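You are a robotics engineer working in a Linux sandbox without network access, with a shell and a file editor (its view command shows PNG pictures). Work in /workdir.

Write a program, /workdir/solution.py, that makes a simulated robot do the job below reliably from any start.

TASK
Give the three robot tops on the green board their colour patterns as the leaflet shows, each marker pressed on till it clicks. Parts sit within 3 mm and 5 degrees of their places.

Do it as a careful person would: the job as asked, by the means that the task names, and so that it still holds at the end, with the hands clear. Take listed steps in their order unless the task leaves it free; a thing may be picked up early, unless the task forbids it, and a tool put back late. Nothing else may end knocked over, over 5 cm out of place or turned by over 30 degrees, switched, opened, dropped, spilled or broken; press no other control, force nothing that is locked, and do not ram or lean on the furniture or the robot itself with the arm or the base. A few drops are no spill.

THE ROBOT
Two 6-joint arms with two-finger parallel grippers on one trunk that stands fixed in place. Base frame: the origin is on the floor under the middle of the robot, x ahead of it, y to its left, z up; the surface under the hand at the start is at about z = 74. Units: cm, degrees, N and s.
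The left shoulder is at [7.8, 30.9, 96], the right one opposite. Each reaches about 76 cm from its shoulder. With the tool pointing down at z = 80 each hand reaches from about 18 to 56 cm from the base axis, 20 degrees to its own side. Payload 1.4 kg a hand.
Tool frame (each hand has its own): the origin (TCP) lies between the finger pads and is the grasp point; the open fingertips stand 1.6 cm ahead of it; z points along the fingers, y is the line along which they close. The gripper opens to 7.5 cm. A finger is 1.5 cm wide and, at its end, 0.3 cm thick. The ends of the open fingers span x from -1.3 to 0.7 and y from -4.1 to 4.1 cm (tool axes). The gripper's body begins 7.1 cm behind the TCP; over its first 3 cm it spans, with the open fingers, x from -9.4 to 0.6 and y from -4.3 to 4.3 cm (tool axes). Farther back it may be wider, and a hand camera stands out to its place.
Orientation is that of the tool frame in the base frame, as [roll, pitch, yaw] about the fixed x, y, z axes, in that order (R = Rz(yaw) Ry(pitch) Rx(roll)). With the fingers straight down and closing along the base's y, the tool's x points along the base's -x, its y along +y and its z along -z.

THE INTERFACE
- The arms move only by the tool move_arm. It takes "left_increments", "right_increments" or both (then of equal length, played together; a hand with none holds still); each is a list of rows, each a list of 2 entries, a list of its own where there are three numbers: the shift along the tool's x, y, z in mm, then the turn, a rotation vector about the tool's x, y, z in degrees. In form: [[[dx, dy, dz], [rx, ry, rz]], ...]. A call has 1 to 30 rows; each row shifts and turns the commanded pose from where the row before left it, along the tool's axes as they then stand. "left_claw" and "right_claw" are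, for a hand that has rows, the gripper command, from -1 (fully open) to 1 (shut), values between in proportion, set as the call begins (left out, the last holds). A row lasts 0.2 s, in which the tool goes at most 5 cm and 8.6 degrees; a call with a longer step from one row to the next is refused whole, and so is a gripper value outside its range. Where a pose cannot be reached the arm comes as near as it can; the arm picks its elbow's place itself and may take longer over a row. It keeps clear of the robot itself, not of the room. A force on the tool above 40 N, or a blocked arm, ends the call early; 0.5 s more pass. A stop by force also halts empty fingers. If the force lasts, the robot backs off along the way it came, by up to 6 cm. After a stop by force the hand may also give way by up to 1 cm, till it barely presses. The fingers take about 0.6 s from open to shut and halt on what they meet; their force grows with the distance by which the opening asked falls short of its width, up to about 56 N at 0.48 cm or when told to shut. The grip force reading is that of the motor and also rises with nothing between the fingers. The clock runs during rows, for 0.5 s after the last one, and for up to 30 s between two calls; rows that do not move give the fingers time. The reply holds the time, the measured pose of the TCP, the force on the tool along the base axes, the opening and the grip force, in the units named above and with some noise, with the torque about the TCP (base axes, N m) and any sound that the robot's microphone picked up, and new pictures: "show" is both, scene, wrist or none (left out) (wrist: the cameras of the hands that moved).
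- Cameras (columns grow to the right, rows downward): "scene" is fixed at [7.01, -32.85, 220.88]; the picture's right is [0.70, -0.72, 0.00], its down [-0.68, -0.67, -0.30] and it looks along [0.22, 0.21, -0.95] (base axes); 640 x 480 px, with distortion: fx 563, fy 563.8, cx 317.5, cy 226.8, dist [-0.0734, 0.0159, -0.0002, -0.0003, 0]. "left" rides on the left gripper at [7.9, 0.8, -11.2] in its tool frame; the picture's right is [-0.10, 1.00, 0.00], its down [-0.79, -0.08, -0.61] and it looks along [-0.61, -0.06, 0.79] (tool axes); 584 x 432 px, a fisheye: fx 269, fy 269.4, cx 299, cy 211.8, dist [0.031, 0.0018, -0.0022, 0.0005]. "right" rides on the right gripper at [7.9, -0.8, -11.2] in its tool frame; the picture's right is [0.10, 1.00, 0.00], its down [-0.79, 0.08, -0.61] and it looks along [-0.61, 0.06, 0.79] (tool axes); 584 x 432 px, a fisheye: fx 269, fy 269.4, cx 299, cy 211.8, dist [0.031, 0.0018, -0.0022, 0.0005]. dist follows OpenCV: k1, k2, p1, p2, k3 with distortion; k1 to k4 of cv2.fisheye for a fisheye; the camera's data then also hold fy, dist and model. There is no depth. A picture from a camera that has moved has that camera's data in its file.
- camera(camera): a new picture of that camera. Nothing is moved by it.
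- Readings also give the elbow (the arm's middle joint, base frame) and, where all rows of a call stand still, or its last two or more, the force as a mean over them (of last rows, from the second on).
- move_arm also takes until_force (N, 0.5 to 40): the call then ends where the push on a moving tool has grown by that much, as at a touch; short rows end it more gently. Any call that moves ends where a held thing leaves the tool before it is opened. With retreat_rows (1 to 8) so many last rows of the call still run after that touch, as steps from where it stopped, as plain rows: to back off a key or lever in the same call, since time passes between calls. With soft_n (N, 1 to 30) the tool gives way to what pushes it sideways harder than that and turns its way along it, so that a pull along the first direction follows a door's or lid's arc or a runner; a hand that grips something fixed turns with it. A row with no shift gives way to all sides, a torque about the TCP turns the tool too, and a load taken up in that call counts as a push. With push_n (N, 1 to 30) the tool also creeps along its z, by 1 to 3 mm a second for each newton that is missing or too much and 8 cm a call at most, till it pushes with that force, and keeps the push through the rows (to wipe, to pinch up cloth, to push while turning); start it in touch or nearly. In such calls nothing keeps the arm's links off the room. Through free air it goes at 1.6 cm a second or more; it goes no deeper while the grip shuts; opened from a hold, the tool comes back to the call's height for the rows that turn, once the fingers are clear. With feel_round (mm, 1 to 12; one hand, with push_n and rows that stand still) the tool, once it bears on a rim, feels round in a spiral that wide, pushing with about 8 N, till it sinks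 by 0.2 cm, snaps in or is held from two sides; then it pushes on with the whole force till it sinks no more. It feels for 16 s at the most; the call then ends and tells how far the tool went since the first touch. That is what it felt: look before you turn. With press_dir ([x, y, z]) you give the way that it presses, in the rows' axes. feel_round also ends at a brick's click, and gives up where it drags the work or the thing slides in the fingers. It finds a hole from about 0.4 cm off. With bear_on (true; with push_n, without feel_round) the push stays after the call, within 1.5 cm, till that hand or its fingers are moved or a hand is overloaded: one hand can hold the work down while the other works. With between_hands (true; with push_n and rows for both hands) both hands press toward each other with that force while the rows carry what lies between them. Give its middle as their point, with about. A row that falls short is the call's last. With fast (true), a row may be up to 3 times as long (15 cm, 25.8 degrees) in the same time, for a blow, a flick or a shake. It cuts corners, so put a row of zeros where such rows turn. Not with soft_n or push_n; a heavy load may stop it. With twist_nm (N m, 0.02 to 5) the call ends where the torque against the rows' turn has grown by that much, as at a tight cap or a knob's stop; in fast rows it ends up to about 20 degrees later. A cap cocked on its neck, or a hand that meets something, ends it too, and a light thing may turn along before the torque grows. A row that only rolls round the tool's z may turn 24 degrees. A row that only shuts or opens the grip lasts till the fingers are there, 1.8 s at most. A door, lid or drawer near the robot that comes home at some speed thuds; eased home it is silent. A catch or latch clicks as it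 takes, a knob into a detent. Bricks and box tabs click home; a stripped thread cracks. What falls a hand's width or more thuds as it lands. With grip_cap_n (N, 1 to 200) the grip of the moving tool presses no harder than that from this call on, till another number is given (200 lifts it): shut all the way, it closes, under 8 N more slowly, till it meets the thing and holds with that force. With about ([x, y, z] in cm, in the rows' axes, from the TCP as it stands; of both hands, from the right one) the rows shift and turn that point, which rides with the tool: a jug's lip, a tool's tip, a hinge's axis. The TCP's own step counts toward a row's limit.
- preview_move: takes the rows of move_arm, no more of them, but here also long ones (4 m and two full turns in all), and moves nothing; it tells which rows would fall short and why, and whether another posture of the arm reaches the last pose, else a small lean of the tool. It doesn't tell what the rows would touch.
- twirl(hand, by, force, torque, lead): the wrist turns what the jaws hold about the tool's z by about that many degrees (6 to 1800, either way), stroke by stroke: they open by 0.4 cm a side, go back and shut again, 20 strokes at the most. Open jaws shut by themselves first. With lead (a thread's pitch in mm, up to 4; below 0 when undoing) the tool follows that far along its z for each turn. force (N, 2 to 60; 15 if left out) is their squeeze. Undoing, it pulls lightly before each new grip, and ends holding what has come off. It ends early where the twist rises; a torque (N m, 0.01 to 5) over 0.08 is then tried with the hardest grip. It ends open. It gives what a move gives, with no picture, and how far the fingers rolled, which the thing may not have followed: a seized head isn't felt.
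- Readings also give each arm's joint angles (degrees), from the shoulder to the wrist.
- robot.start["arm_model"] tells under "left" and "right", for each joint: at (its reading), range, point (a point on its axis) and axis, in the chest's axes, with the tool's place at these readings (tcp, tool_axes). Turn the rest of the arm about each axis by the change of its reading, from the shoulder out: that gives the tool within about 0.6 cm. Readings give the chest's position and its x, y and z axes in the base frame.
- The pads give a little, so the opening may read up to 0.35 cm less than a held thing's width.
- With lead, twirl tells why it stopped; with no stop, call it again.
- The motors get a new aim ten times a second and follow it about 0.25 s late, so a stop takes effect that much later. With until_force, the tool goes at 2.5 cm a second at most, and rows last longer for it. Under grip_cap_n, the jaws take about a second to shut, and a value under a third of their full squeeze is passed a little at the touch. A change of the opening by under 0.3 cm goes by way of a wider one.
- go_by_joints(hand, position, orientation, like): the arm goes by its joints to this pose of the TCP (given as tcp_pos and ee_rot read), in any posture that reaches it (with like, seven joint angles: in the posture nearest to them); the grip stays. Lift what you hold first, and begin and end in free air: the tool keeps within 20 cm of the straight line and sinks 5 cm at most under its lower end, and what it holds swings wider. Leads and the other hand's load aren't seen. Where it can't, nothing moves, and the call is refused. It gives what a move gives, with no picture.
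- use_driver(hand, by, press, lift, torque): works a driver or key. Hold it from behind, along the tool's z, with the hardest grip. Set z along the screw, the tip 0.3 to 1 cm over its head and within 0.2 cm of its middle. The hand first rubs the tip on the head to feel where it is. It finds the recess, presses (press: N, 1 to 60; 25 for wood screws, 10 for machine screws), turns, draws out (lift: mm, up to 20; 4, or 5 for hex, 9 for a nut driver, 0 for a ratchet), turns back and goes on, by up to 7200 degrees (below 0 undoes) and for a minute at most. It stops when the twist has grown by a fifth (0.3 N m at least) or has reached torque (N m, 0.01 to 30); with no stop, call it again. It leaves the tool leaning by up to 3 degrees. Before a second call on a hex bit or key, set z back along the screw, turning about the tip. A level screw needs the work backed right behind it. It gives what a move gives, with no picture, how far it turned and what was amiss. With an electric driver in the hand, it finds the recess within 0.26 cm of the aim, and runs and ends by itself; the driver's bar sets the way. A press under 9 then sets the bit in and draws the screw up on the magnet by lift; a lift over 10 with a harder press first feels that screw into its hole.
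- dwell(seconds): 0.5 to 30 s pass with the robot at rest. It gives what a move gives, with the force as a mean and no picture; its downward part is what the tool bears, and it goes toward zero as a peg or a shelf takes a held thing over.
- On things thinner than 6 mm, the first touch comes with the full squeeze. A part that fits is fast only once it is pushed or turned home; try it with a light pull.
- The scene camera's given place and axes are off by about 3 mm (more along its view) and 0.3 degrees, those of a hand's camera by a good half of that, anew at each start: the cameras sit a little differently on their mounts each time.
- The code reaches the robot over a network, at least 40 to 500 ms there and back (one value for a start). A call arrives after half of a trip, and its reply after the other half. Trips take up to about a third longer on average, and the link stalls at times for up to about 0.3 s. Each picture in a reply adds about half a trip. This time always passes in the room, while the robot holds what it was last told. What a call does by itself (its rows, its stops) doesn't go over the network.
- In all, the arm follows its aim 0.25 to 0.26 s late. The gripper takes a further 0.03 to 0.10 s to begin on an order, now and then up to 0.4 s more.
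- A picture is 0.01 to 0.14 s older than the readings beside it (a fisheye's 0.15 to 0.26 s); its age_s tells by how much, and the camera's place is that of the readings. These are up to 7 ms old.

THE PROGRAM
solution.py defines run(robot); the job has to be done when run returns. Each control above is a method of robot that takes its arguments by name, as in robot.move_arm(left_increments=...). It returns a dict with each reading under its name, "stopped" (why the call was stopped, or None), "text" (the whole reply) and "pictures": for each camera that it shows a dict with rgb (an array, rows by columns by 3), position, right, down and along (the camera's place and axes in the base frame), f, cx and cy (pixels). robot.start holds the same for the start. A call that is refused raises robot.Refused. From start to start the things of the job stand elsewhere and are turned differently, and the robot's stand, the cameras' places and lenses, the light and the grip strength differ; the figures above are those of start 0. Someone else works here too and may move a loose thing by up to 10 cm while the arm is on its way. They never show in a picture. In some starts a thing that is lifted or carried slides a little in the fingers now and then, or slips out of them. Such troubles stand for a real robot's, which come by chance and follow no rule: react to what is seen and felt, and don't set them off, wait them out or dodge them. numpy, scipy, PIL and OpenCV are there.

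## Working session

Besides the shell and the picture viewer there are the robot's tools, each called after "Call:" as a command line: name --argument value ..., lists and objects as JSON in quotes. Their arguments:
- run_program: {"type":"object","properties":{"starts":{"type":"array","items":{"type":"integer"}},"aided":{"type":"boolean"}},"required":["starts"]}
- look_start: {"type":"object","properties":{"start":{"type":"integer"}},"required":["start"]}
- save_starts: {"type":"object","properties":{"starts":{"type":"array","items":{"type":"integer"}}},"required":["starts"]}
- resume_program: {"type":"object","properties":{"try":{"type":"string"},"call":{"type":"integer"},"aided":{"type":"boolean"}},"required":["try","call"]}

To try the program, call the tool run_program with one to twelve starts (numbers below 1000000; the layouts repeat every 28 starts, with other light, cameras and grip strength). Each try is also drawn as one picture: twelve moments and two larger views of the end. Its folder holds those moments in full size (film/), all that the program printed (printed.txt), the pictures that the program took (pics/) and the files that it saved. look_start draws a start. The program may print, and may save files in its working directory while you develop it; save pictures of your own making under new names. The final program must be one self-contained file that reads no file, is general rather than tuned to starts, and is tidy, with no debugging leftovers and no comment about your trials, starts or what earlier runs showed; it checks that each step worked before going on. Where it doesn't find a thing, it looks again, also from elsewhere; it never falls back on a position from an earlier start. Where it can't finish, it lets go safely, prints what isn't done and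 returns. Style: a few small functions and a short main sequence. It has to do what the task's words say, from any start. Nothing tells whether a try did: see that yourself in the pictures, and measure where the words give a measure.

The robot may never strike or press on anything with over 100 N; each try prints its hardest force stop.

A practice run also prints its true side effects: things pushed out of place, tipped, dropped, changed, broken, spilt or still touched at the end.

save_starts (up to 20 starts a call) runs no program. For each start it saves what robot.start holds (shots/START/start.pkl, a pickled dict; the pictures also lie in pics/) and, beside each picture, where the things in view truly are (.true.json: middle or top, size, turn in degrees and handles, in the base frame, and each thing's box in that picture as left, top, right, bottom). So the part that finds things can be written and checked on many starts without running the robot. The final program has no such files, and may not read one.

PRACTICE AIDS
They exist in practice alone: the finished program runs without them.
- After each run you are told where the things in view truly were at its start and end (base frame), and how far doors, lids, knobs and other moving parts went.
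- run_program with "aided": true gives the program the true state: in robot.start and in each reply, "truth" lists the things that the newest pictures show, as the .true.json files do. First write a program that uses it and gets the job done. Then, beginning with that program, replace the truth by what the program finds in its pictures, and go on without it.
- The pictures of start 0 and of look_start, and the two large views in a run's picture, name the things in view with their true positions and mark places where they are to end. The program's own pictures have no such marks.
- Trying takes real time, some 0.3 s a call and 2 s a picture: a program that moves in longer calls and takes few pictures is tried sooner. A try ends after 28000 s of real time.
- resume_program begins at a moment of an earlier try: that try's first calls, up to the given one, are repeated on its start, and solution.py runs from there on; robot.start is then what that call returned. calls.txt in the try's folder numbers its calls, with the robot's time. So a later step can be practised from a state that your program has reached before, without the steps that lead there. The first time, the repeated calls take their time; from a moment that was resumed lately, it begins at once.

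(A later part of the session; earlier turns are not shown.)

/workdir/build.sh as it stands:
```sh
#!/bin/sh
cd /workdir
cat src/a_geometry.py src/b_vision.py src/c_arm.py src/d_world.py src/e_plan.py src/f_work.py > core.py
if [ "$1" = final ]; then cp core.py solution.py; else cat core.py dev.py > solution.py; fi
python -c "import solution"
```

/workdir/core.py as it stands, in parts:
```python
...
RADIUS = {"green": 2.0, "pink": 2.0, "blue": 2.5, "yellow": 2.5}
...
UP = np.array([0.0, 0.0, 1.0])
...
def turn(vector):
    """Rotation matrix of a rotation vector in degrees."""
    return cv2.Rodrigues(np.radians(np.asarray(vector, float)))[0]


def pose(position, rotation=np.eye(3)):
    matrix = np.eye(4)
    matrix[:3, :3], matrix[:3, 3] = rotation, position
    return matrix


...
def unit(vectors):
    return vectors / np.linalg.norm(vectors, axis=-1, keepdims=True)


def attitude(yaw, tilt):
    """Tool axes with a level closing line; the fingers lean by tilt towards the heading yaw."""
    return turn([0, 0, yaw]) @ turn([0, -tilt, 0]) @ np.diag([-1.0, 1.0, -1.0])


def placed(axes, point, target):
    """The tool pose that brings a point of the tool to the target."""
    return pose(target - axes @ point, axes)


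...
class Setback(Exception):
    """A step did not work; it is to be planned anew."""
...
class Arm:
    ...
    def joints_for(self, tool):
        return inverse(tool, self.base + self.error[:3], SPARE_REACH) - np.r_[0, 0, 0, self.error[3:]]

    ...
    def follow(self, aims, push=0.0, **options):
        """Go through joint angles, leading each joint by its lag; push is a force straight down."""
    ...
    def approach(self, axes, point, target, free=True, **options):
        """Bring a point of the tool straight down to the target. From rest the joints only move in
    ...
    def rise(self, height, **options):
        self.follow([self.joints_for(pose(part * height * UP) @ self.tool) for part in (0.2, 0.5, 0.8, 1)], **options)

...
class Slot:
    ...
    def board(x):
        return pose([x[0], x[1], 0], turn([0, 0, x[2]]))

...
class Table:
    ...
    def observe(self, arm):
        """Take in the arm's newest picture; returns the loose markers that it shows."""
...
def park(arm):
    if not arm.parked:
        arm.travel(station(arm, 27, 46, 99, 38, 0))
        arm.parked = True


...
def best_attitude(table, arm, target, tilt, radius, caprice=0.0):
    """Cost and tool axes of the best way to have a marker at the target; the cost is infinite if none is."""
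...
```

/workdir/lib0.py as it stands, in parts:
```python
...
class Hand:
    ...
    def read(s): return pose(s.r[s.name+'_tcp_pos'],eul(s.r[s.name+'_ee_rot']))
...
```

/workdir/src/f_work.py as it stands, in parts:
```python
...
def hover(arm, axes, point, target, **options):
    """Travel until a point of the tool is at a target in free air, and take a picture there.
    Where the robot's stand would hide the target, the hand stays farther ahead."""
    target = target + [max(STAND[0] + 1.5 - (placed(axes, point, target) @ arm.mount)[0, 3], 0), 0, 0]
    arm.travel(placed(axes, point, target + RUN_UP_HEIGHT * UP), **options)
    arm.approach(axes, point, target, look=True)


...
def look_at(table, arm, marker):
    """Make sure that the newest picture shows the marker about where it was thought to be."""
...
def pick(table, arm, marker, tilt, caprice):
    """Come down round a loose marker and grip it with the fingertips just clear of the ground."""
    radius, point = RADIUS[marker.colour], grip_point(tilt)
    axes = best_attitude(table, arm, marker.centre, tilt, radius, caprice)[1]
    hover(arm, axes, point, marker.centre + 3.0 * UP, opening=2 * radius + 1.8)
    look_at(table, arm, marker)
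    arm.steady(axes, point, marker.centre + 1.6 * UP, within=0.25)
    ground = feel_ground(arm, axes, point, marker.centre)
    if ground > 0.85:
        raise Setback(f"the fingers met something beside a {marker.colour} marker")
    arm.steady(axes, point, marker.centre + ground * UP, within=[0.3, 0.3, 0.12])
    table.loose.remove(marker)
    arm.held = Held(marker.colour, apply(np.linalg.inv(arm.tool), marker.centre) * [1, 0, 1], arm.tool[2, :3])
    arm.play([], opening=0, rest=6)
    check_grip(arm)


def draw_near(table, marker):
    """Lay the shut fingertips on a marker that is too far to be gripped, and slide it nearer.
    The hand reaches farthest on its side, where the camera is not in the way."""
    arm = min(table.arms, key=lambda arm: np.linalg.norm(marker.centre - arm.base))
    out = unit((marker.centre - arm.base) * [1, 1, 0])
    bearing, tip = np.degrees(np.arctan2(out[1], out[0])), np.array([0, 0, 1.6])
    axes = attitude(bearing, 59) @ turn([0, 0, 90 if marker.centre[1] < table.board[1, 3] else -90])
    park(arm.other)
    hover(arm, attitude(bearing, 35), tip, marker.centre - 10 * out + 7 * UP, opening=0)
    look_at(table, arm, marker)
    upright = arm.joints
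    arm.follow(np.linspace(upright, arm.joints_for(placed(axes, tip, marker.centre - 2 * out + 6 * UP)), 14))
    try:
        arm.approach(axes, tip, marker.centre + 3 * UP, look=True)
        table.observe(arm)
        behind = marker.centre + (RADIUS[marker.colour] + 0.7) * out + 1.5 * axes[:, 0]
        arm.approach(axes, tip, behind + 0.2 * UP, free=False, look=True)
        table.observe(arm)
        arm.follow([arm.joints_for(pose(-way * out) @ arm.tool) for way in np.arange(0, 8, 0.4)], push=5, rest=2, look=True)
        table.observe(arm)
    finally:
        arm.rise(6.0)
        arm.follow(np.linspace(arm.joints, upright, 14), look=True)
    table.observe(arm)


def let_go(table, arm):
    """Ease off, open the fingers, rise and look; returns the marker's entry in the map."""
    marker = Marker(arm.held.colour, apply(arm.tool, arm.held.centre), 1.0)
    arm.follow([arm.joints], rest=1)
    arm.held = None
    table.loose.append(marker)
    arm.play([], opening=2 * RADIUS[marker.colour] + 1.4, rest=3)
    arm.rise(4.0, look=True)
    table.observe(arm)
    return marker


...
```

```bash
cd /workdir && cat src/c_arm.py src/d_world.py src/e_plan.py
```

```text
# ---------------------------------------------------------------- the arm

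LOW = np.array([-143.0, -87.0, 28.0, -86.0, 4.0, -115.0])       # usable joint ranges
HIGH = np.array([144.0, 116.0, 174.0, 87.0, 177.0, 116.0])
SPARE_REACH = 0.55                                              # a straighter elbow is not steerable
LAG = np.array([0.28, 0.55, 0.85, 0.8, 0.5, 0.5])               # by which friction holds a joint back
LAG_PER_CM = np.array([0, 0.016, 0, 0, 0, 0])                   # and more with the arm's reach
GIVE = np.array([0.3, 0.3, 0.3, 0.6, 0.6, 0.6])                 # scale from a joint's load to its yield
RUN_UP = np.array([-1.0, 0, 2.0, 0, 0, 1.5])                    # of waist, elbow and roll; the rest follows
RUN_UP_HEIGHT = 2.5
EASE = (1, 1, 0.66, 0.38, 0.18, 0.06, 0)
CARRY_Z = TABLE_Z + 8.0
STILL = [[0.0, 0.0, 0.0], [0.0, 0.0, 0.0]]
STAND = np.array([15.4, 42.7, 86.0])                            # how far the robot's stand reaches in x, y and z
# Balls round camera, gripper body, finger rail and fingers, which the robot keeps off itself.
GUARD = np.array([(x, side * y, z, radius) for side, (x, y, z, radius) in product((1, -1), (
    (8.6, 0.9, -12.85, 2.5), (-7.4, 2.25, -7.0, 4.7), (0.0, 4.8, -5.7, 2.1), (-0.5, 3.2, -0.7, 2.2)))])


def body_room(tool):
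    """Least distance of the hand from the robot's stand and the feet of the arms."""
    x, y, z = apply(tool, GUARD[:, :3]).T
    over = np.c_[x, np.abs(y), z] - STAND
    stand = np.where(over.max(1) > 0, np.linalg.norm(np.maximum(over, 0), axis=1), over.max(1))
    return (np.minimum(stand, np.hypot(x - 6.9, np.abs(y) - 30) - 4.2) - GUARD[:, 3]).min()


def kept_clear(tool, margin):
    """The pose, moved ahead or up as far as it takes to keep the hand off the robot."""
    while body_room(tool) < margin:
        tool = max((pose(step) @ tool for step in ([0.15, 0, 0], [0, 0, 0.15])), key=body_room)
    return tool


class Setback(Exception):
    """A step did not work; it is to be planned anew."""


@contextmanager
def attempt():
    try:
        yield
    except Setback as setback:
        print(f"Setback: {setback}.")


@dataclass
class Held:
    """The marker between the fingers, in the tool's frame."""
    colour: str
    centre: np.ndarray
    normal: np.ndarray

    @property
    def tilt(self):
        """The tilt of the tool at which the marker is level."""
        return np.degrees(np.arctan2(-self.normal[0], -self.normal[2]))


class Arm:
    """One arm, steered by its joints. Its true pose differs from its readings by an error (a shift
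    of the whole arm and a turn of the three wrist joints) that the pictures tell."""

    def __init__(self, robot, name):
        self.robot, self.name, self.other = robot, name, None
        self.side = 1 if name == "left" else -1
        self.base = np.array([6.0, 30.0 * self.side, 96.0])
        self.error = self.trusted = np.zeros(6)
        self.fix = 0                                 # how many landmarks the newest picture matched
        self.scale = dict.fromkeys(RADIUS, 1.0)      # true distance of a marker over that judged by its size
        self.limit = 44.0                            # it swings round no farther ahead than this
        self.held, self.clicked, self.parked = None, False, False
        self.take(robot.start)
        self.command = self.reading
        self.mount = np.linalg.inv(self.reading) @ self.picture().pose

    def take(self, reply):
        self.reply = reply
        axes = Rotation.from_euler("xyz", reply[self.name + "_ee_rot"], degrees=True).as_matrix()
        self.reading = pose(reply[self.name + "_tcp_pos"], axes)
        self.joints = inverse(self.reading, self.base)
        self.width = reply[self.name + "_gripper_width"]
        for sound in re.findall("snap|click|pop", str(reply.get("heard"))):
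            self.clicked = sound != "pop"

    def picture(self):
        return Picture(self.reply["pictures"][self.name])

    def tool_at(self, joints, error):
        return forward(joints + np.r_[0, 0, 0, error[3:]], self.base + error[:3])

    def joints_for(self, tool):
        return inverse(tool, self.base + self.error[:3], SPARE_REACH) - np.r_[0, 0, 0, self.error[3:]]

    @property
    def tool(self):
        return self.tool_at(self.joints, self.error)

    @property
    def camera(self):
        return self.tool @ self.mount

    def levers(self, joints, point):
        """How a point of the tool moves for a degree of each joint."""
        places = np.array([apply(self.tool_at(joints + step, self.error), point) for step in 0.1 * np.eye(7, 6)])
        return 10 * (places[:6] - places[6]).T

    def play(self, path, opening=None, rest=0, look=False):
        """Command a list of joint angles, a row for each (more where the step is too long)."""
        rows, options, self.parked = [], {}, False
        for joints in path:
            goal, parts = kept_clear(forward(np.clip(joints, LOW, HIGH), self.base), 0.5), 2
            while parts > 1:
                step = np.linalg.inv(self.command) @ goal
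                parts = int(max(np.linalg.norm(step[:3, 3]) / 4.8, np.linalg.norm(spin(step)) / 8.3)) + 1
                shift, rotation = np.round(10 * step[:3, 3] / parts, 1), np.round(spin(step) / parts, 2)
                rows.append([shift.tolist(), rotation.tolist()])
                self.command = self.command @ pose(shift / 10, turn(rotation))
        rows += [STILL] * max(rest, 3 * look)
        if opening is not None:
            options[self.name + "_claw"] = float(np.clip(1 - opening / 3.75, -1, 1))
        for first in range(0, len(rows), 30):
            if look and first + 30 >= len(rows):
                options["show"] = "wrist"
            self.take(self.robot.move_arm(**{self.name + "_increments": rows[first:first + 30]}, **options))
            if self.reply["stopped"]:
                self.other.take(self.reply)
                self.command, self.other.command = self.reading, self.other.reading
                raise Setback(self.reply["stopped"])
            if "out of reach" in self.reply["text"]:
                self.command = self.reading
                raise Setback(f"the {self.name} arm fell short")

    def follow(self, aims, push=0.0, **options):
        """Go through joint angles, leading each joint by its lag; push is a force straight down."""
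        lag = LAG + LAG_PER_CM * np.hypot(*(self.reading[:3, 3] - self.base)[:2])
        lead = 0.6 * np.clip(inverse(self.command, self.base) - self.joints, -lag, lag)
        load = -push * GIVE * self.levers(self.joints, np.zeros(3))[2]
        path = []
        for before, aim in zip([self.joints, *aims], aims):
            lead = np.where(np.abs(aim - before) > 0.03, np.sign(aim - before) * lag, lead)
            path.append(aim + lead + load)
        self.play(path, **options)

    def approach(self, axes, point, target, free=True, **options):
        """Bring a point of the tool straight down to the target. From rest the joints only move in
        jerks, so all of them take a run-up. In free air, what is missed corrects the command."""
        aim, run_up = self.joints_for(placed(axes, point, target)), RUN_UP.copy()
        levers = self.levers(aim, point)
        run_up[[1, 3, 4]] = np.linalg.solve(levers[:, [1, 3, 4]], RUN_UP_HEIGHT * UP - levers @ RUN_UP)
        self.follow([aim + part * run_up for part in EASE], rest=2, **options)
        goal = self.tool_at(aim, self.error)
        if free:
            self.command = nudged(self.command, 0.55 * np.r_[(self.tool - goal)[:3, 3], spin(self.tool @ np.linalg.inv(goal))])
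        return apply(self.tool, point) - apply(goal, point)

    def steady(self, axes, point, target, within):
        """Approach a target in free air until it is met closely enough."""
        for _ in range(4):
            if (np.abs(self.approach(axes, point, target)) < within).all():
                break

    def rise(self, height, **options):
        self.follow([self.joints_for(pose(part * height * UP) @ self.tool) for part in (0.2, 0.5, 0.8, 1)], **options)

    def polar(self, tool):
        """A pose as bearing and distance from the shoulder, height, heading and tilt."""
        x, y = tool[:2, 3] - self.base[:2]
        yaw = np.degrees(np.arctan2(-tool[0, 1], tool[1, 1]))
        bearing = np.degrees(np.arctan2(y, x))
        tilt = np.degrees(np.arctan2(-tool[2, 0], -tool[2, 2]))
        return np.array([bearing, np.hypot(x, y), tool[2, 3], (yaw - bearing + 180) % 360 - 180, tilt])

    def travel(self, goal, **options):
        """Rise, draw clear of leaflet and stand, swing round, reach out and come down to a true tool pose."""
        self.error = self.trusted
        start, end = self.polar(self.tool), self.polar(goal)
        corners = np.array([start] * 3 + [end] * 3)
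        corners[1:5, 2] = np.maximum(corners[1:5, 2], CARRY_Z)
        if abs(end[0] - start[0]) > 3:
            nearest_ahead = np.radians(np.clip(0, *sorted((start[0], end[0]))))
            corners[2:4, 1] = np.clip(corners[2:4, 1], 25, (self.limit - self.base[0]) / np.cos(nearest_ahead))
        aims = []
        for a, b in zip(corners, corners[1:]):
            change = np.abs(b - a)
            count = np.ceil(max(np.radians(change[0]) * max(a[1], b[1]) / 3.2, change[1] / 3.2, change[2] / 2.0,
                                (change[0] + change[3]) / 7.5, change[4] / 5))
            for bearing, distance, z, heading, tilt in np.linspace(a, b, int(count) + 1)[1:]:
                x, y, _ = self.base + turn([0, 0, bearing]) @ [distance, 0, 0]
                aims.append(self.joints_for(kept_clear(pose([x, y, z], attitude(bearing + heading, tilt)), 2.5)))
        self.follow(aims, **options)

    def watch_held(self, picture):
        """Measure the held marker anew, since it may have slid or turned in the fingers."""
        held, to_camera = self.held, np.linalg.inv(self.mount)
        scale = self.scale[held.colour]
        fit = picture.track(held.colour, apply(to_camera, held.centre) / scale, to_camera[:3, :3] @ held.normal,
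                            to_camera[:3, 1])
        if fit:
            held.centre, held.normal = apply(self.mount, fit[0] * scale), turn([0, fit[1], 0]) @ held.normal

    def held_rests_at(self, z, trust):
        """The held marker's height is known, which tells how far it is from the camera."""
        eye, centre = self.camera[:3, 3], apply(self.tool, self.held.centre)
        ratio = 1 + trust * np.clip((z - eye[2]) / (centre[2] - eye[2]) - 1, -0.03, 0.03)
        self.scale[self.held.colour] = np.clip(self.scale[self.held.colour] * ratio, 0.975, 1.025)
        self.held.centre = apply(np.linalg.inv(self.tool), eye + ratio * (centre - eye))


# ---------------------------------------------------------------- the map of the table

# Places to look from (x, y, z, yaw, tilt), for the left arm.
BOARD_STATIONS = ((35, 6, 100, -12, 12), (38, 16, 97, -28, 16), (30, 0, 100, 0, 5),
                  (41, 4, 98, 5, 15), (30, 14, 102, 10, 0), (36, -6, 100, -25, 10))
SEARCH_STATIONS = ((28, 12, 97, -10, -5), (42, 12, 95, -10, 18), (45, 36, 96, 0, 26), (29, 42, 99, 10, 0))
CHANCE = np.random.default_rng(0)


@dataclass(eq=False)
class Marker:
    colour: str
    centre: np.ndarray
    error: float         # how well its place is known
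    tries: int = 0       # how often it was chosen and not taken


@dataclass(eq=False)
class Slot:
    name: str
    colour: str
    stud: np.ndarray
    filled: bool = False

    @property
    def seat(self):
        return np.array([*self.stud[:2], SEATED_Z])


def on_plane(camera, rays, z):
    """Where rays of a camera meet the level plane at height z."""
    rays = rays @ camera[:3, :3].T
    return camera[:3, 3] + rays * ((z - camera[2, 3]) / np.minimum(rays[..., 2], -1e-3))[..., None]


def camera_over_board(picture):
    """The camera's pose in the board's frame, if the picture shows the studs of all three tops."""
    rays = np.array([stud.ray for stud in picture.studs()]).reshape(-1, 3)
    seen, model = on_plane(picture.pose, rays, STUD_Z)[:, :2] @ [1, 1j], STUDS @ [1, 1j]
    guesses = []
    for a, b, k in product(seen, seen, range(10)):
        scale = (a - b) / (model[k] - model[k + 5])
        if abs(scale - 1) < 0.5:
            gaps = np.abs(seen[:, None] - (a + scale * (model - model[k]))).min(0)
            guesses.append((np.minimum(gaps, 2.0).sum(), a - scale * model[k], scale))
    if not guesses:
        return None
    _, middle, scale = min(guesses, key=lambda guess: guess[0])
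    camera = np.linalg.inv(pose([middle.real, middle.imag, 0], turn([0, 0, np.angle(scale, deg=True)]))) @ picture.pose
    gaps = np.abs(seen[:, None] - (middle + scale * model))
    points = np.c_[STUDS, np.full(len(STUDS), STUD_Z)]
    for gate in (2.0, 1.0, 0.4):
        near = gaps.min(0) < gate
        if near.sum() < 8:
            return None
        matched, start = rays[gaps.argmin(0)[near]], camera
        fit = least_squares(lambda x: 270 * (unit(apply(np.linalg.inv(nudged(start, x)), points[near])) - matched).ravel(),
                            np.zeros(6), loss="soft_l1")
        camera = nudged(start, fit.x)
        gaps = np.linalg.norm(on_plane(camera, rays, STUD_Z)[:, None] - points, axis=2)
    return camera if (gaps.min(0) < 0.4).sum() >= 12 else None


def calibrate(views):
    """The board's pose and the arms' errors that agree with all (arm, joints, camera) views."""
    arms = list({arm.name: arm for arm, _, _ in views}.values())

    def board(x):
        return pose([x[0], x[1], 0], turn([0, 0, x[2]]))

    def misfit(x):
        errors = [x[3:] / 4]
        for arm, joints, camera in views:
            tool = arm.tool_at(joints, x[3:].reshape(-1, 6)[arms.index(arm)])
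            gap = np.linalg.inv(tool @ arm.mount) @ board(x) @ camera
            errors += [gap[:3, 3] / 0.3, spin(gap) / 0.5, (tool - forward(joints, arm.base))[:3, 3] / 1.0]
        return np.concatenate(errors)

    x = least_squares(misfit, np.r_[45.0, np.zeros(2 + 6 * len(arms))]).x
    for arm, error in zip(arms, x[3:].reshape(-1, 6)):
        arm.error = arm.trusted = error
    return board(x)


class Table:
    """Where the studs and the loose markers are."""

    def __init__(self, board, arms):
        self.board, self.arms, self.loose = board, arms, []
        places = ("centre", "far left", "far right", "near left", "near right")
        wanted = [(f"{place} of the {top} top", colour)
                  for top, colours in PATTERNS.items() for place, colour in zip(places, colours)]
        self.slots = [Slot(name, colour, apply(board, [*stud, STUD_Z])) for (name, colour), stud in zip(wanted, STUDS)]

    def off_board(self, points):
        """Level distance of points from the board; below zero over it."""
        over = np.abs(apply(np.linalg.inv(self.board), points)[..., :2]) - BOARD_HALF
        return np.where(over.max(-1) > 0, np.linalg.norm(np.maximum(over, 0), axis=-1), over.max(-1))

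    def landmarks(self):
        marks = [(slot.colour, slot.seat, 0.05) if slot.filled else ("stud", slot.stud, 0.02) for slot in self.slots]
        marks += [(marker.colour, marker.centre, marker.error) for marker in self.loose]
        return [np.array(column) for column in zip(*marks)]

    def obstacles(self):
        """Middles and radii of all markers and bare studs."""
        things = [(marker.centre, RADIUS[marker.colour]) for marker in self.loose]
        things += [(slot.seat, RADIUS[slot.colour] if slot.filled else 0.5) for slot in self.slots]
        return [np.array(column) for column in zip(*things)]

    def locate(self, arm, picture, sightings):
        """Correct the arm's error so that the sightings fall on the landmarks; tells how many do."""
        kinds, points, blurs = self.landmarks()
        if not sightings:
            return 0
        rays = np.array([s.ray for s in sightings])
        distances, doubts = np.array([(s.distance, s.error / s.distance) for s in sightings]).T
        is_stud = np.array([s.kind == "stud" for s in sightings])
        alike = np.array([s.kind for s in sightings])[:, None] == kinds
        error = arm.error

        def seen_from(error):
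            return apply(np.linalg.inv(arm.tool_at(arm.joints, error) @ arm.mount), points)

        for gate in (3.0, 1.6, 0.7):
            local = seen_from(error)
            reach = np.linalg.norm(local, axis=1)
            gaps = np.linalg.norm(rays[:, None] * reach[:, None] - local, axis=2)
            gaps[~alike | (np.abs(np.log(distances[:, None] / reach)) > np.where(is_stud, 0.4, 0.2)[:, None])] = 99
            mark = gaps.argmin(1)
            use = (gaps.min(1) < gate + blurs[mark]) & (gaps.argmin(0)[mark] == np.arange(len(mark)))
            if not use.any():
                return 0
            mark = mark[use]
            spread = np.hypot(np.where(is_stud[use], 0.3, 0.5) / picture.focal[0], blurs[mark] / reach[mark])
            depth = np.where(is_stud[use], 99, doubts[use])

            def misfit(x):
                local = seen_from(x)[mark]
                fits = np.r_[((unit(local) - rays[use]) / spread[:, None]).ravel(),
                             np.log(np.linalg.norm(local, axis=1) / distances[use]) / depth]
                return np.r_[fits / (1 + (fits / 2)**2)**0.25, (x - arm.error) / 0.45]

            error = least_squares(misfit, error, max_nfev=10).x
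        arm.error = error
        return int(use.sum())

    def lying(self, camera, sighting, fix):
        """The loose marker that a sighting stands for; None if no marker can lie there."""
        eye, ray = camera[:3, 3], camera[:3, :3] @ sighting.ray
        reach = (LOOSE_Z - eye[2]) / min(ray[2], -1e-3)
        errors = np.array([(0.002 + 0.012 / max(fix, 0.5)**0.5) * reach / abs(ray[2]), sighting.error])
        on_table = abs(sighting.distance - reach) < max(2 * np.hypot(*errors), 3 * sighting.error)
        if on_table and self.off_board(eye + reach * ray) > 1.0:
            centre = eye + ray * np.average([reach, sighting.distance], weights=errors**-2)
            in_reach = np.hypot(centre[0] - 6, abs(centre[1]) - 30) < 75
            return Marker(sighting.kind, centre, (errors**-2).sum()**-0.5) if in_reach else None
        centre = eye + sighting.distance * ray
        seated = any(slot.filled and np.linalg.norm(slot.seat - centre) < 2 + 2 * sighting.error for slot in self.slots)
        on_board = self.off_board(centre) < 2.5 and abs(centre[2] - SEATED_Z) < 1.5 + sighting.error
        return Marker(sighting.kind, centre, sighting.error) if on_board and ray[2] < -0.55 and not seated else None

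    def note(self, camera, sightings, fix):
        """Update the loose markers from a located picture; returns those that it shows."""
        shown, strays = [], []
        for fresh in filter(None, (self.lying(camera, sighting, fix) for sighting in sightings)):
            known = self.nearest(fresh, self.loose)
            gap = np.linalg.norm(known.centre - fresh.centre) if known else np.inf
            if known and gap < max(3.0, 2 * (known.error + fresh.error)):
                if fresh.error < max(1.5 * known.error, 0.35) or gap > 3 * fresh.error:
                    known.centre, known.error = fresh.centre, fresh.error
                shown.append(known)
            elif fresh.error < 2.0:
                strays.append(fresh)
        for fresh in sorted(strays, key=lambda marker: marker.error):
            moved = self.nearest(fresh, [marker for marker in self.loose if marker not in shown])
            if self.missing(fresh.colour) > 0:
                self.loose.append(fresh)
                shown.append(fresh)
            elif moved and np.linalg.norm(moved.centre - fresh.centre) < 12:
                moved.centre, moved.error = fresh.centre, fresh.error
                shown.append(moved)
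        return shown

    @staticmethod
    def nearest(marker, others):
        alike = [other for other in others if other.colour == marker.colour]
        return min(alike, key=lambda other: np.linalg.norm(other.centre - marker.centre), default=None)

    def missing(self, colour):
        """How many markers of a colour are not accounted for."""
        held = [arm.held for arm in self.arms if arm.held]
        return (sum(slot.colour == colour and not slot.filled for slot in self.slots)
                - sum(marker.colour == colour for marker in self.loose + held))

    def observe(self, arm):
        """Take in the arm's newest picture; returns the loose markers that it shows."""
        picture = arm.picture()
        markers = picture.markers(arm.camera[2, :3])
        if arm.held:
            arm.watch_held(picture)
            markers = [s for s in markers if np.linalg.norm(apply(arm.mount, s.ray * s.distance) - arm.held.centre) > 2.5]
        arm.fix = self.locate(arm, picture, markers + picture.studs())
        if arm.fix >= 8:
            arm.trusted = arm.error
        return self.note(arm.camera, markers, arm.fix)


def station(arm, x, y, z, yaw, tilt):
    """A tool pose given for the left arm, mirrored for the right one."""
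    return pose([x, y * arm.side, z], attitude(yaw * arm.side, tilt))


def park(arm):
    if not arm.parked:
        arm.travel(station(arm, 27, 46, 99, 38, 0))
        arm.parked = True


def find_board(arms):
    """Let each arm look at the board until it has seen all of it twice; None if neither does."""
    views = []
    for arm, place in product(arms, BOARD_STATIONS):
        if sum(view[0] is arm for view in views) < 2:
            with attempt():
                park(arm.other)
                arm.travel(station(arm, *place), opening=0.5, look=True)
                picture = arm.picture()
                camera = camera_over_board(picture)
                if camera is not None:
                    views.append((arm, arm.joints, camera, picture))
    if not views:
        return None
    table = Table(calibrate([view[:3] for view in views]), arms)
    for arm in arms:
        arm.limit = table.board[0, 3] + 8
    for _, _, camera, picture in views:
        table.note(table.board @ camera, picture.markers(camera[2, :3]), 15)
    return table


def search(table):
    """Look over the table from changing places until all markers are accounted for."""
    for arm, place in product(table.arms[::-1], SEARCH_STATIONS):
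        if not any(table.missing(colour) > 0 for colour in RADIUS):
            return
        park(arm.other)
        arm.travel(station(arm, *(place + CHANCE.uniform(-1, 1, 5) * [3, 4, 2, 12, 4])), opening=0.5, look=True)
        table.observe(arm)


# ---------------------------------------------------------------- choosing arm and grip

TILTS = (-29, -22, -13, -4, 5, 12, 20, 25, 30, 35, 40, 44, 47, 50, 53)
STEEPEST_PLACING = 30
HEADINGS = np.arange(-90, 91, 10)
TIP_GAP = 0.3                # by which the fingertips stay above the held marker's underside
TIP_CORNERS = np.array([[0.7, 0, 1.6], [-0.8, 0, 1.6]])
# Balls round the camera, the ends of the finger rail, the gripper's body and the wrist motor.
HULL = np.array([[7.9, 0, -11.2, 1.9], [-0.5, 4.8, -8, 1.6], [-0.5, -4.8, -8, 1.6], [-7.5, 0, -8, 3], [-11.5, 0, -16.6, 3.5]])
# Where a marker may be laid down, in the board's frame: before the board and beside it.
SPOTS = np.array([(x, y, LOOSE_Z) for x, y in [*product((-14.5, -19), range(-36, 37, 4)),
                                               *product((-8, 0, 8), (-39, -33, 33, 39))]])


def grip_point(tilt):
    """Where in the tool's frame a marker's middle is when the fingertips just clear its ground."""
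    axes = attitude(0, tilt)
    point = axes @ [np.clip(tilt / 30, -1, 1) * 0.45 - 0.05, 0, 1.6]
    point[2] = (TIP_CORNERS @ axes.T)[:, 2].min() + 0.5 - TIP_GAP
    return axes.T @ point


def lowest_tip(axes):
    return min(TIP_CORNERS, key=lambda corner: corner @ axes[2])


def hand_room(table, tool):
    """Least distance of the hand's bulk from table, board, markers and the leaflet."""
    balls, (centres, sizes) = apply(tool, HULL[:, :3]), table.obstacles()
    x, _, z = balls.T
    aside = np.linalg.norm(balls[:, :2] - centres[:, None, :2], axis=2) - sizes[:, None]
    foot = max(table.board[0, 3] + 13, tool[0, 3] + 4)
    gaps = (z - TABLE_Z + 0.3, np.hypot(np.maximum(table.off_board(balls), 0), np.maximum(z - SEATED_Z + 0.8, 0)),
            np.hypot(np.maximum(aside, 0), np.maximum(z - centres[:, 2:] - 0.5, 0)).min(0),
            0.87 * (foot - x) + 0.49 * (z - TABLE_Z))
    return (np.min(gaps, axis=0) - HULL[:, 3]).min()


def finger_room(table, axes, target, radius):
    """Least distance of the open fingers from what lies round the target."""
    ahead, (centres, sizes) = np.cross(axes[:, 1], UP), table.obstacles()
    tips = np.array([target + side * (radius + 1.2) * axes[:, 1] + along * ahead
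                     for side, along in product((-1, 1), (-0.7, 0.7))])
    others = np.linalg.norm((centres - target)[:, :2], axis=1) > 1.0
    gaps = np.linalg.norm(tips[:, None, :2] - centres[others, :2], axis=2) - sizes[others]
    edge = table.off_board(tips).min() if table.off_board(target) > 0 else np.inf
    return min(gaps.min(), edge) - 0.3


def best_attitude(table, arm, target, tilt, radius, caprice=0.0):
    """Cost and tool axes of the best way to have a marker at the target; the cost is infinite if none is."""
    bearing = np.degrees(np.arctan2(*(target - arm.base)[1::-1]))
    best, point = (np.inf, None), grip_point(tilt)
    for heading in sorted(HEADINGS, key=abs):
        cost = ((tilt - 10) / 12)**2 + (heading / 40)**2
        if cost > best[0] or target[1] * arm.side < -24:
            break
        axes = attitude(bearing + heading, tilt)
        joints = arm.joints_for(placed(axes, point, target))
        tool = arm.tool_at(joints, arm.error)
        slack = min((joints - LOW).min(), (HIGH - joints).min())
        short = np.linalg.norm(apply(tool, point) - target)
        if slack > 5 or (tilt >= 50 and heading == 0 and short < 2):     # at full stretch, grip what it reaches
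            body = min(body_room(tool), body_room(pose(-1.5 * UP) @ forward(joints, arm.base)))
            rooms = np.array([slack / 24, hand_room(table, tool) / 2.5, finger_room(table, axes, target, radius) / 1.2,
                              body / 2.2])
            cost += np.maximum(1 - rooms, 0)**2 @ [14, 8, 6, 16] + 12 * short + caprice * CHANCE.uniform()
            if (rooms > [-np.inf, -0.1, -0.8, -0.1]).all() and cost < best[0]:
                best = cost, axes
    return best


def direct_ways(table, source, slot, caprice=0.0):
    """All (cost, arm, tilt) by which a marker can go from the source to the slot in one grip."""
    ways = [(sum(best_attitude(table, arm, target, tilt, RADIUS[slot.colour], caprice)[0] for target in (source, slot.seat)),
             arm, tilt) for arm, tilt in product(table.arms, TILTS) if tilt <= STEEPEST_PLACING]
    return [way for way in ways if way[0] < 24]


def choose_grip(table, marker, slot, caprice):
    """The arm (None if neither can) and tilt to take a marker with, and whether it can then go straight to the slot."""
    direct = direct_ways(table, marker.centre, slot, caprice) if slot else []
    ways = direct or [(best_attitude(table, arm, marker.centre, tilt, RADIUS[marker.colour], caprice)[0], arm, tilt)
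                      for arm, tilt in product(table.arms, TILTS)]
    cost, arm, tilt = min(ways, key=lambda way: way[0])
    return arm if cost < np.inf else None, tilt, bool(direct)


def choose_spot(table, arm, slot):
    """A free place on the table for the held marker, handy for the slot, and the tool axes there."""
    radius, ways = RADIUS[arm.held.colour], []
    level = min(TILTS, key=lambda tilt: abs(tilt - arm.held.tilt))
    tilts = [tilt for tilt in TILTS if abs(tilt - level) <= 25 and tilt <= STEEPEST_PLACING]
    for spot in apply(table.board, SPOTS):
        if all(np.linalg.norm(marker.centre - spot) > radius + RADIUS[marker.colour] + 1.5 for marker in table.loose):
            cost, axes = min(((cost + abs(tilt - level) / 5, axes) for tilt in tilts
                              for cost, axes in [best_attitude(table, arm, spot, tilt, radius)]), key=lambda way: way[0])
            if cost < np.inf:
                onward = [way[0] for way in direct_ways(table, spot, slot)] if slot else [0]
                ways.append((cost + min(onward, default=40 + abs(spot[1]) / 2) + np.linalg.norm(spot - arm.tool[:3, 3]) / 20,
                             spot, axes))
    if not ways:
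        raise Setback("there is no free place on the table")
    return min(ways, key=lambda way: way[0])[1:]
```

```bash
cd /workdir && cat dev.py && cat x4.py && cat tr.py && ls runs | tail -5
```

```text
# ================================================================ development only
import pickle, time as _time, traceback, builtins
np.set_printoptions(precision=2,suppress=True,linewidth=200)
LOG=[]; TRACE=[]; STAT={}
def T(*a): TRACE.append(f'[{len(LOG)-1:3d}] '+' '.join(str(x) for x in a))
def print(*a): T('PRINT',*a); builtins.print(*a)
def slim(r):
    r=dict(r); r['pictures']={c:{k:v for k,v in p.items() if k!='rgb'} for c,p in (r.get('pictures') or {}).items()}; return r
class Spy:
    def __init__(s,robot): s._r=robot; s.start=robot.start; s.Refused=robot.Refused; LOG.append(('start',{},slim(robot.start)))
    def __getattr__(s,n):
        def f(**k):
            r=getattr(s._r,n)(**k); LOG.append((n,k,slim(r)))
            if 'out of reach' in r['text']: T('   SHORT',[v for a,v in r.items() if 'out of reach' in a])
            extra={a:b for a,b in r.items() if not a.startswith(('left','right','chest','stopped in')) and a not in('pictures','text','truth','time_s','taken','stops so far') and b is not None}
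            if extra: T('   !!',extra)
            return r
        return f
def true_near(arm,p):
    t=[t for t in arm.reply.get('truth') or [] if 'marker' in t['name']]
    if not t: return ''
    t=min(t,key=lambda t:np.linalg.norm(np.array(t['centre'])-p)); return f"true {t['centre']} {t['tilt']}"
_observe=Table.observe
def observe(self,arm):
    p=arm.tool[:3,3]; shown=_observe(self,arm); s=f'  see {arm.name[0]} fix {arm.fix} shown {len(shown)} jump {np.linalg.norm(arm.tool[:3,3]-p):.2f} w {arm.width}'
    F=arm.reply.get(arm.name+'_mean force')
    if arm.held:
        c=apply(arm.tool,arm.held.centre); sl=min(self.slots,key=lambda s:np.linalg.norm(s.seat-c))
        s+=f' held {arm.held.centre} t {arm.held.tilt:.1f} sc {arm.scale[arm.held.colour]:.3f} off {c-sl.seat if np.linalg.norm(c-sl.seat)<5 else c} F {F} {true_near(arm,c)}'
    elif STAT.get('m') in self.loose:
        m=STAT['m']; s+=f" m {m.centre} e {m.error:.2f} {'' if m in shown else 'UNSEEN'} off {apply(arm.tool,grip_point(STAT['tilt']))-m.centre} F {F} {true_near(arm,m.centre)}"
    T(s); return shown
Table.observe=observe
_approach=Arm.approach
def approach(self,axes,point,target,free=True,**k):
    m=_approach(self,axes,point,target,free,**k); T(f"    appr {'free' if free else 'TOUCH'} z {target[2]:.2f} miss {m} F {self.reply.get(self.name+'_mean force')}"); return m
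Arm.approach=approach
_feel=feel_ground
def feel_ground(*a):
    g=_feel(*a); T(f'   ground {g:.2f}'); return g
_fb=find_board
def find_board(arms):
    t=_fb(arms); T('board',t.board[:2,3],[a.error for a in arms],{c:t.missing(c) for c in RADIUS}); return t
def wrap(name,say):
    f=globals()[name]
    def g(*a,**k): T(name,say(*a,**k)); STAT[name]=STAT.get(name,0)+1; return f(*a,**k)
    globals()[name]=g
def _p(table,arm,m,tilt,*a): STAT['m']=m; STAT['tilt']=tilt; return f'{arm.name} {m.colour} {m.centre} tilt {tilt} t={arm.reply["time_s"]}'
wrap('pick',_p); wrap('fit',lambda t,a,s:f'{s.name} {s.seat}'); wrap('set_down',lambda *a:''); wrap('press_from_above',lambda *a:'')
wrap('press',lambda *a:''); wrap('search',lambda t:{c:t.missing(c) for c in RADIUS}); wrap('let_go',lambda *a:'')
def _d(t,m): STAT['m']=m; STAT['tilt']=55; return f'{m.colour} {m.centre}'
wrap('draw_near',_d)
_run=run
def run(robot):
    t0=_time.time()
    try: _run(Spy(robot))
    except Exception: T(traceback.format_exc()); raise
    finally:
        pickle.dump(LOG,open('log.pkl','wb')); open('trace.txt','w').write('\n'.join(TRACE)+'\n')
        builtins.print({k:v for k,v in STAT.items() if k not in('m','tilt')},'real',round(_time.time()-t0),'pics',sum(bool(r['pictures']) for _,_,r in LOG))


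def run(robot):
    arms = [Arm(robot, "left"), Arm(robot, "right")]
    arms[0].other, arms[1].other = arms[::-1]
    table = find_board(arms); search(table)
    far = lambda m: np.hypot(m.centre[0] - 6, abs(m.centre[1]) - 30)
    for m in sorted(table.loose, key=far)[::-1][:2]:
        with attempt():
            a = m.centre; draw_near(table, m); print('drawn', a, m.centre, choose_grip(table, m, None, 0)[1:])
    withdraw(table, arms)
import sys,re
f=sys.argv[1]; a=int(sys.argv[2]) if len(sys.argv)>2 else 0; b=int(sys.argv[3]) if len(sys.argv)>3 else 9999; brief=len(sys.argv)>4
import glob
for l in open((glob.glob(f'runs/{f}/trace.txt') or glob.glob(f'runs/{f}*/trace.txt'))[0]):
    m=re.match(r'\[ *(\d+)\]',l)
    if not m or not a<=int(m.group(1))<=b: continue
    l=re.sub(r'"(left|right) joints allow[^\]]*\],? ?','',l.rstrip())
    if l.endswith('{}') or (brief and ' see ' in l): continue
    l=re.sub(r' +',' ',l).replace('[ ','[').replace(' ]',']').replace(' (the readings are from after the stop); the commanded pose is now the measured one','')
    print(l[:175])
020_start53
021_start1
021_start30
022_start1
022_start30
```

View /workdir/start0/pics/000_scene.png

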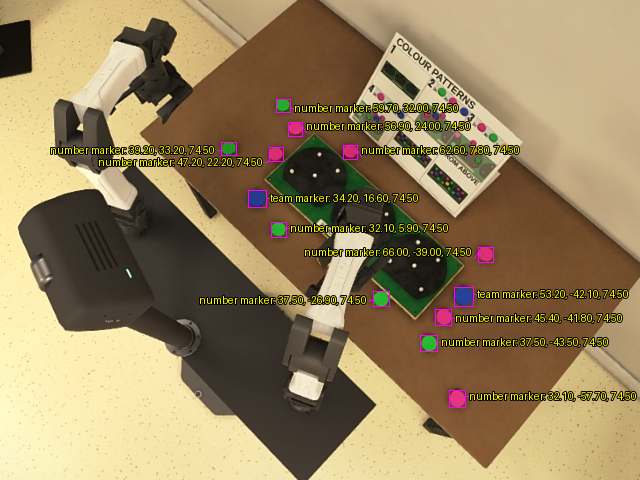

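```bash
cd /workdir && python - <<'E'
import re
s=open('src/f_work.py').read()
old=s[s.index('def draw_near'):s.index('def let_go')]
new='''def draw_near(table, marker):
    """Hook the shut fingertips behind a marker that is too far to be gripped, and slide it nearer.
    The hand reaches farthest on its side, where the camera is not in the way."""
    arm = min(table.arms, key=lambda arm: np.linalg.norm(marker.centre - arm.base))
    out = (marker.centre - arm.base) * [1, 1, 0]
    if np.linalg.norm(out) < 60:
        raise Setback(f"there is no room to grip a {marker.colour} marker")
    out, bearing, tip = unit(out), np.degrees(np.arctan2(out[1], out[0])), np.array([0, 0, 1.6])
    axes = attitude(bearing, 59) @ turn([0, 0, 90 if marker.centre[1] < table.board[1, 3] else -90])
    park(arm.other)
    hover(arm, attitude(bearing, 35), tip, marker.centre - 10 * out + 7 * UP, opening=0)
    look_at(table, arm, marker)
    upright = arm.joints
    arm.follow(np.linspace(upright, arm.joints_for(placed(axes, tip, marker.centre - 2 * out + 6 * UP)), 14))
    try:
        arm.approach(axes, tip, marker.centre + 3 * UP, look=True)
        table.observe(arm)
        behind = marker.centre + (RADIUS[marker.colour] + 0.7) * out + 1.5 * axes[:, 0]
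        arm.approach(axes, tip, behind + 0.2 * UP, free=False)
        arm.follow([arm.joints_for(pose(-way * out) @ arm.tool) for way in np.arange(0, 8, 0.4)], push=5, rest=2)
    finally:
        arm.rise(6.0)
        arm.follow(np.linspace(arm.joints, upright, 14), look=True)
    table.observe(arm)


'''
s=s.replace(old,new)
s=s.replace('''    axes = best_attitude(table, arm, marker.centre, tilt, radius, caprice)[1]
    hover(''','''    axes = best_attitude(table, arm, marker.centre, tilt, radius, caprice)[1]
    hover(''')
open('src/f_work.py','w').write(s)
E
./build.sh && cp core.py old/core_023.py && echo ok
```

```text
ok
```

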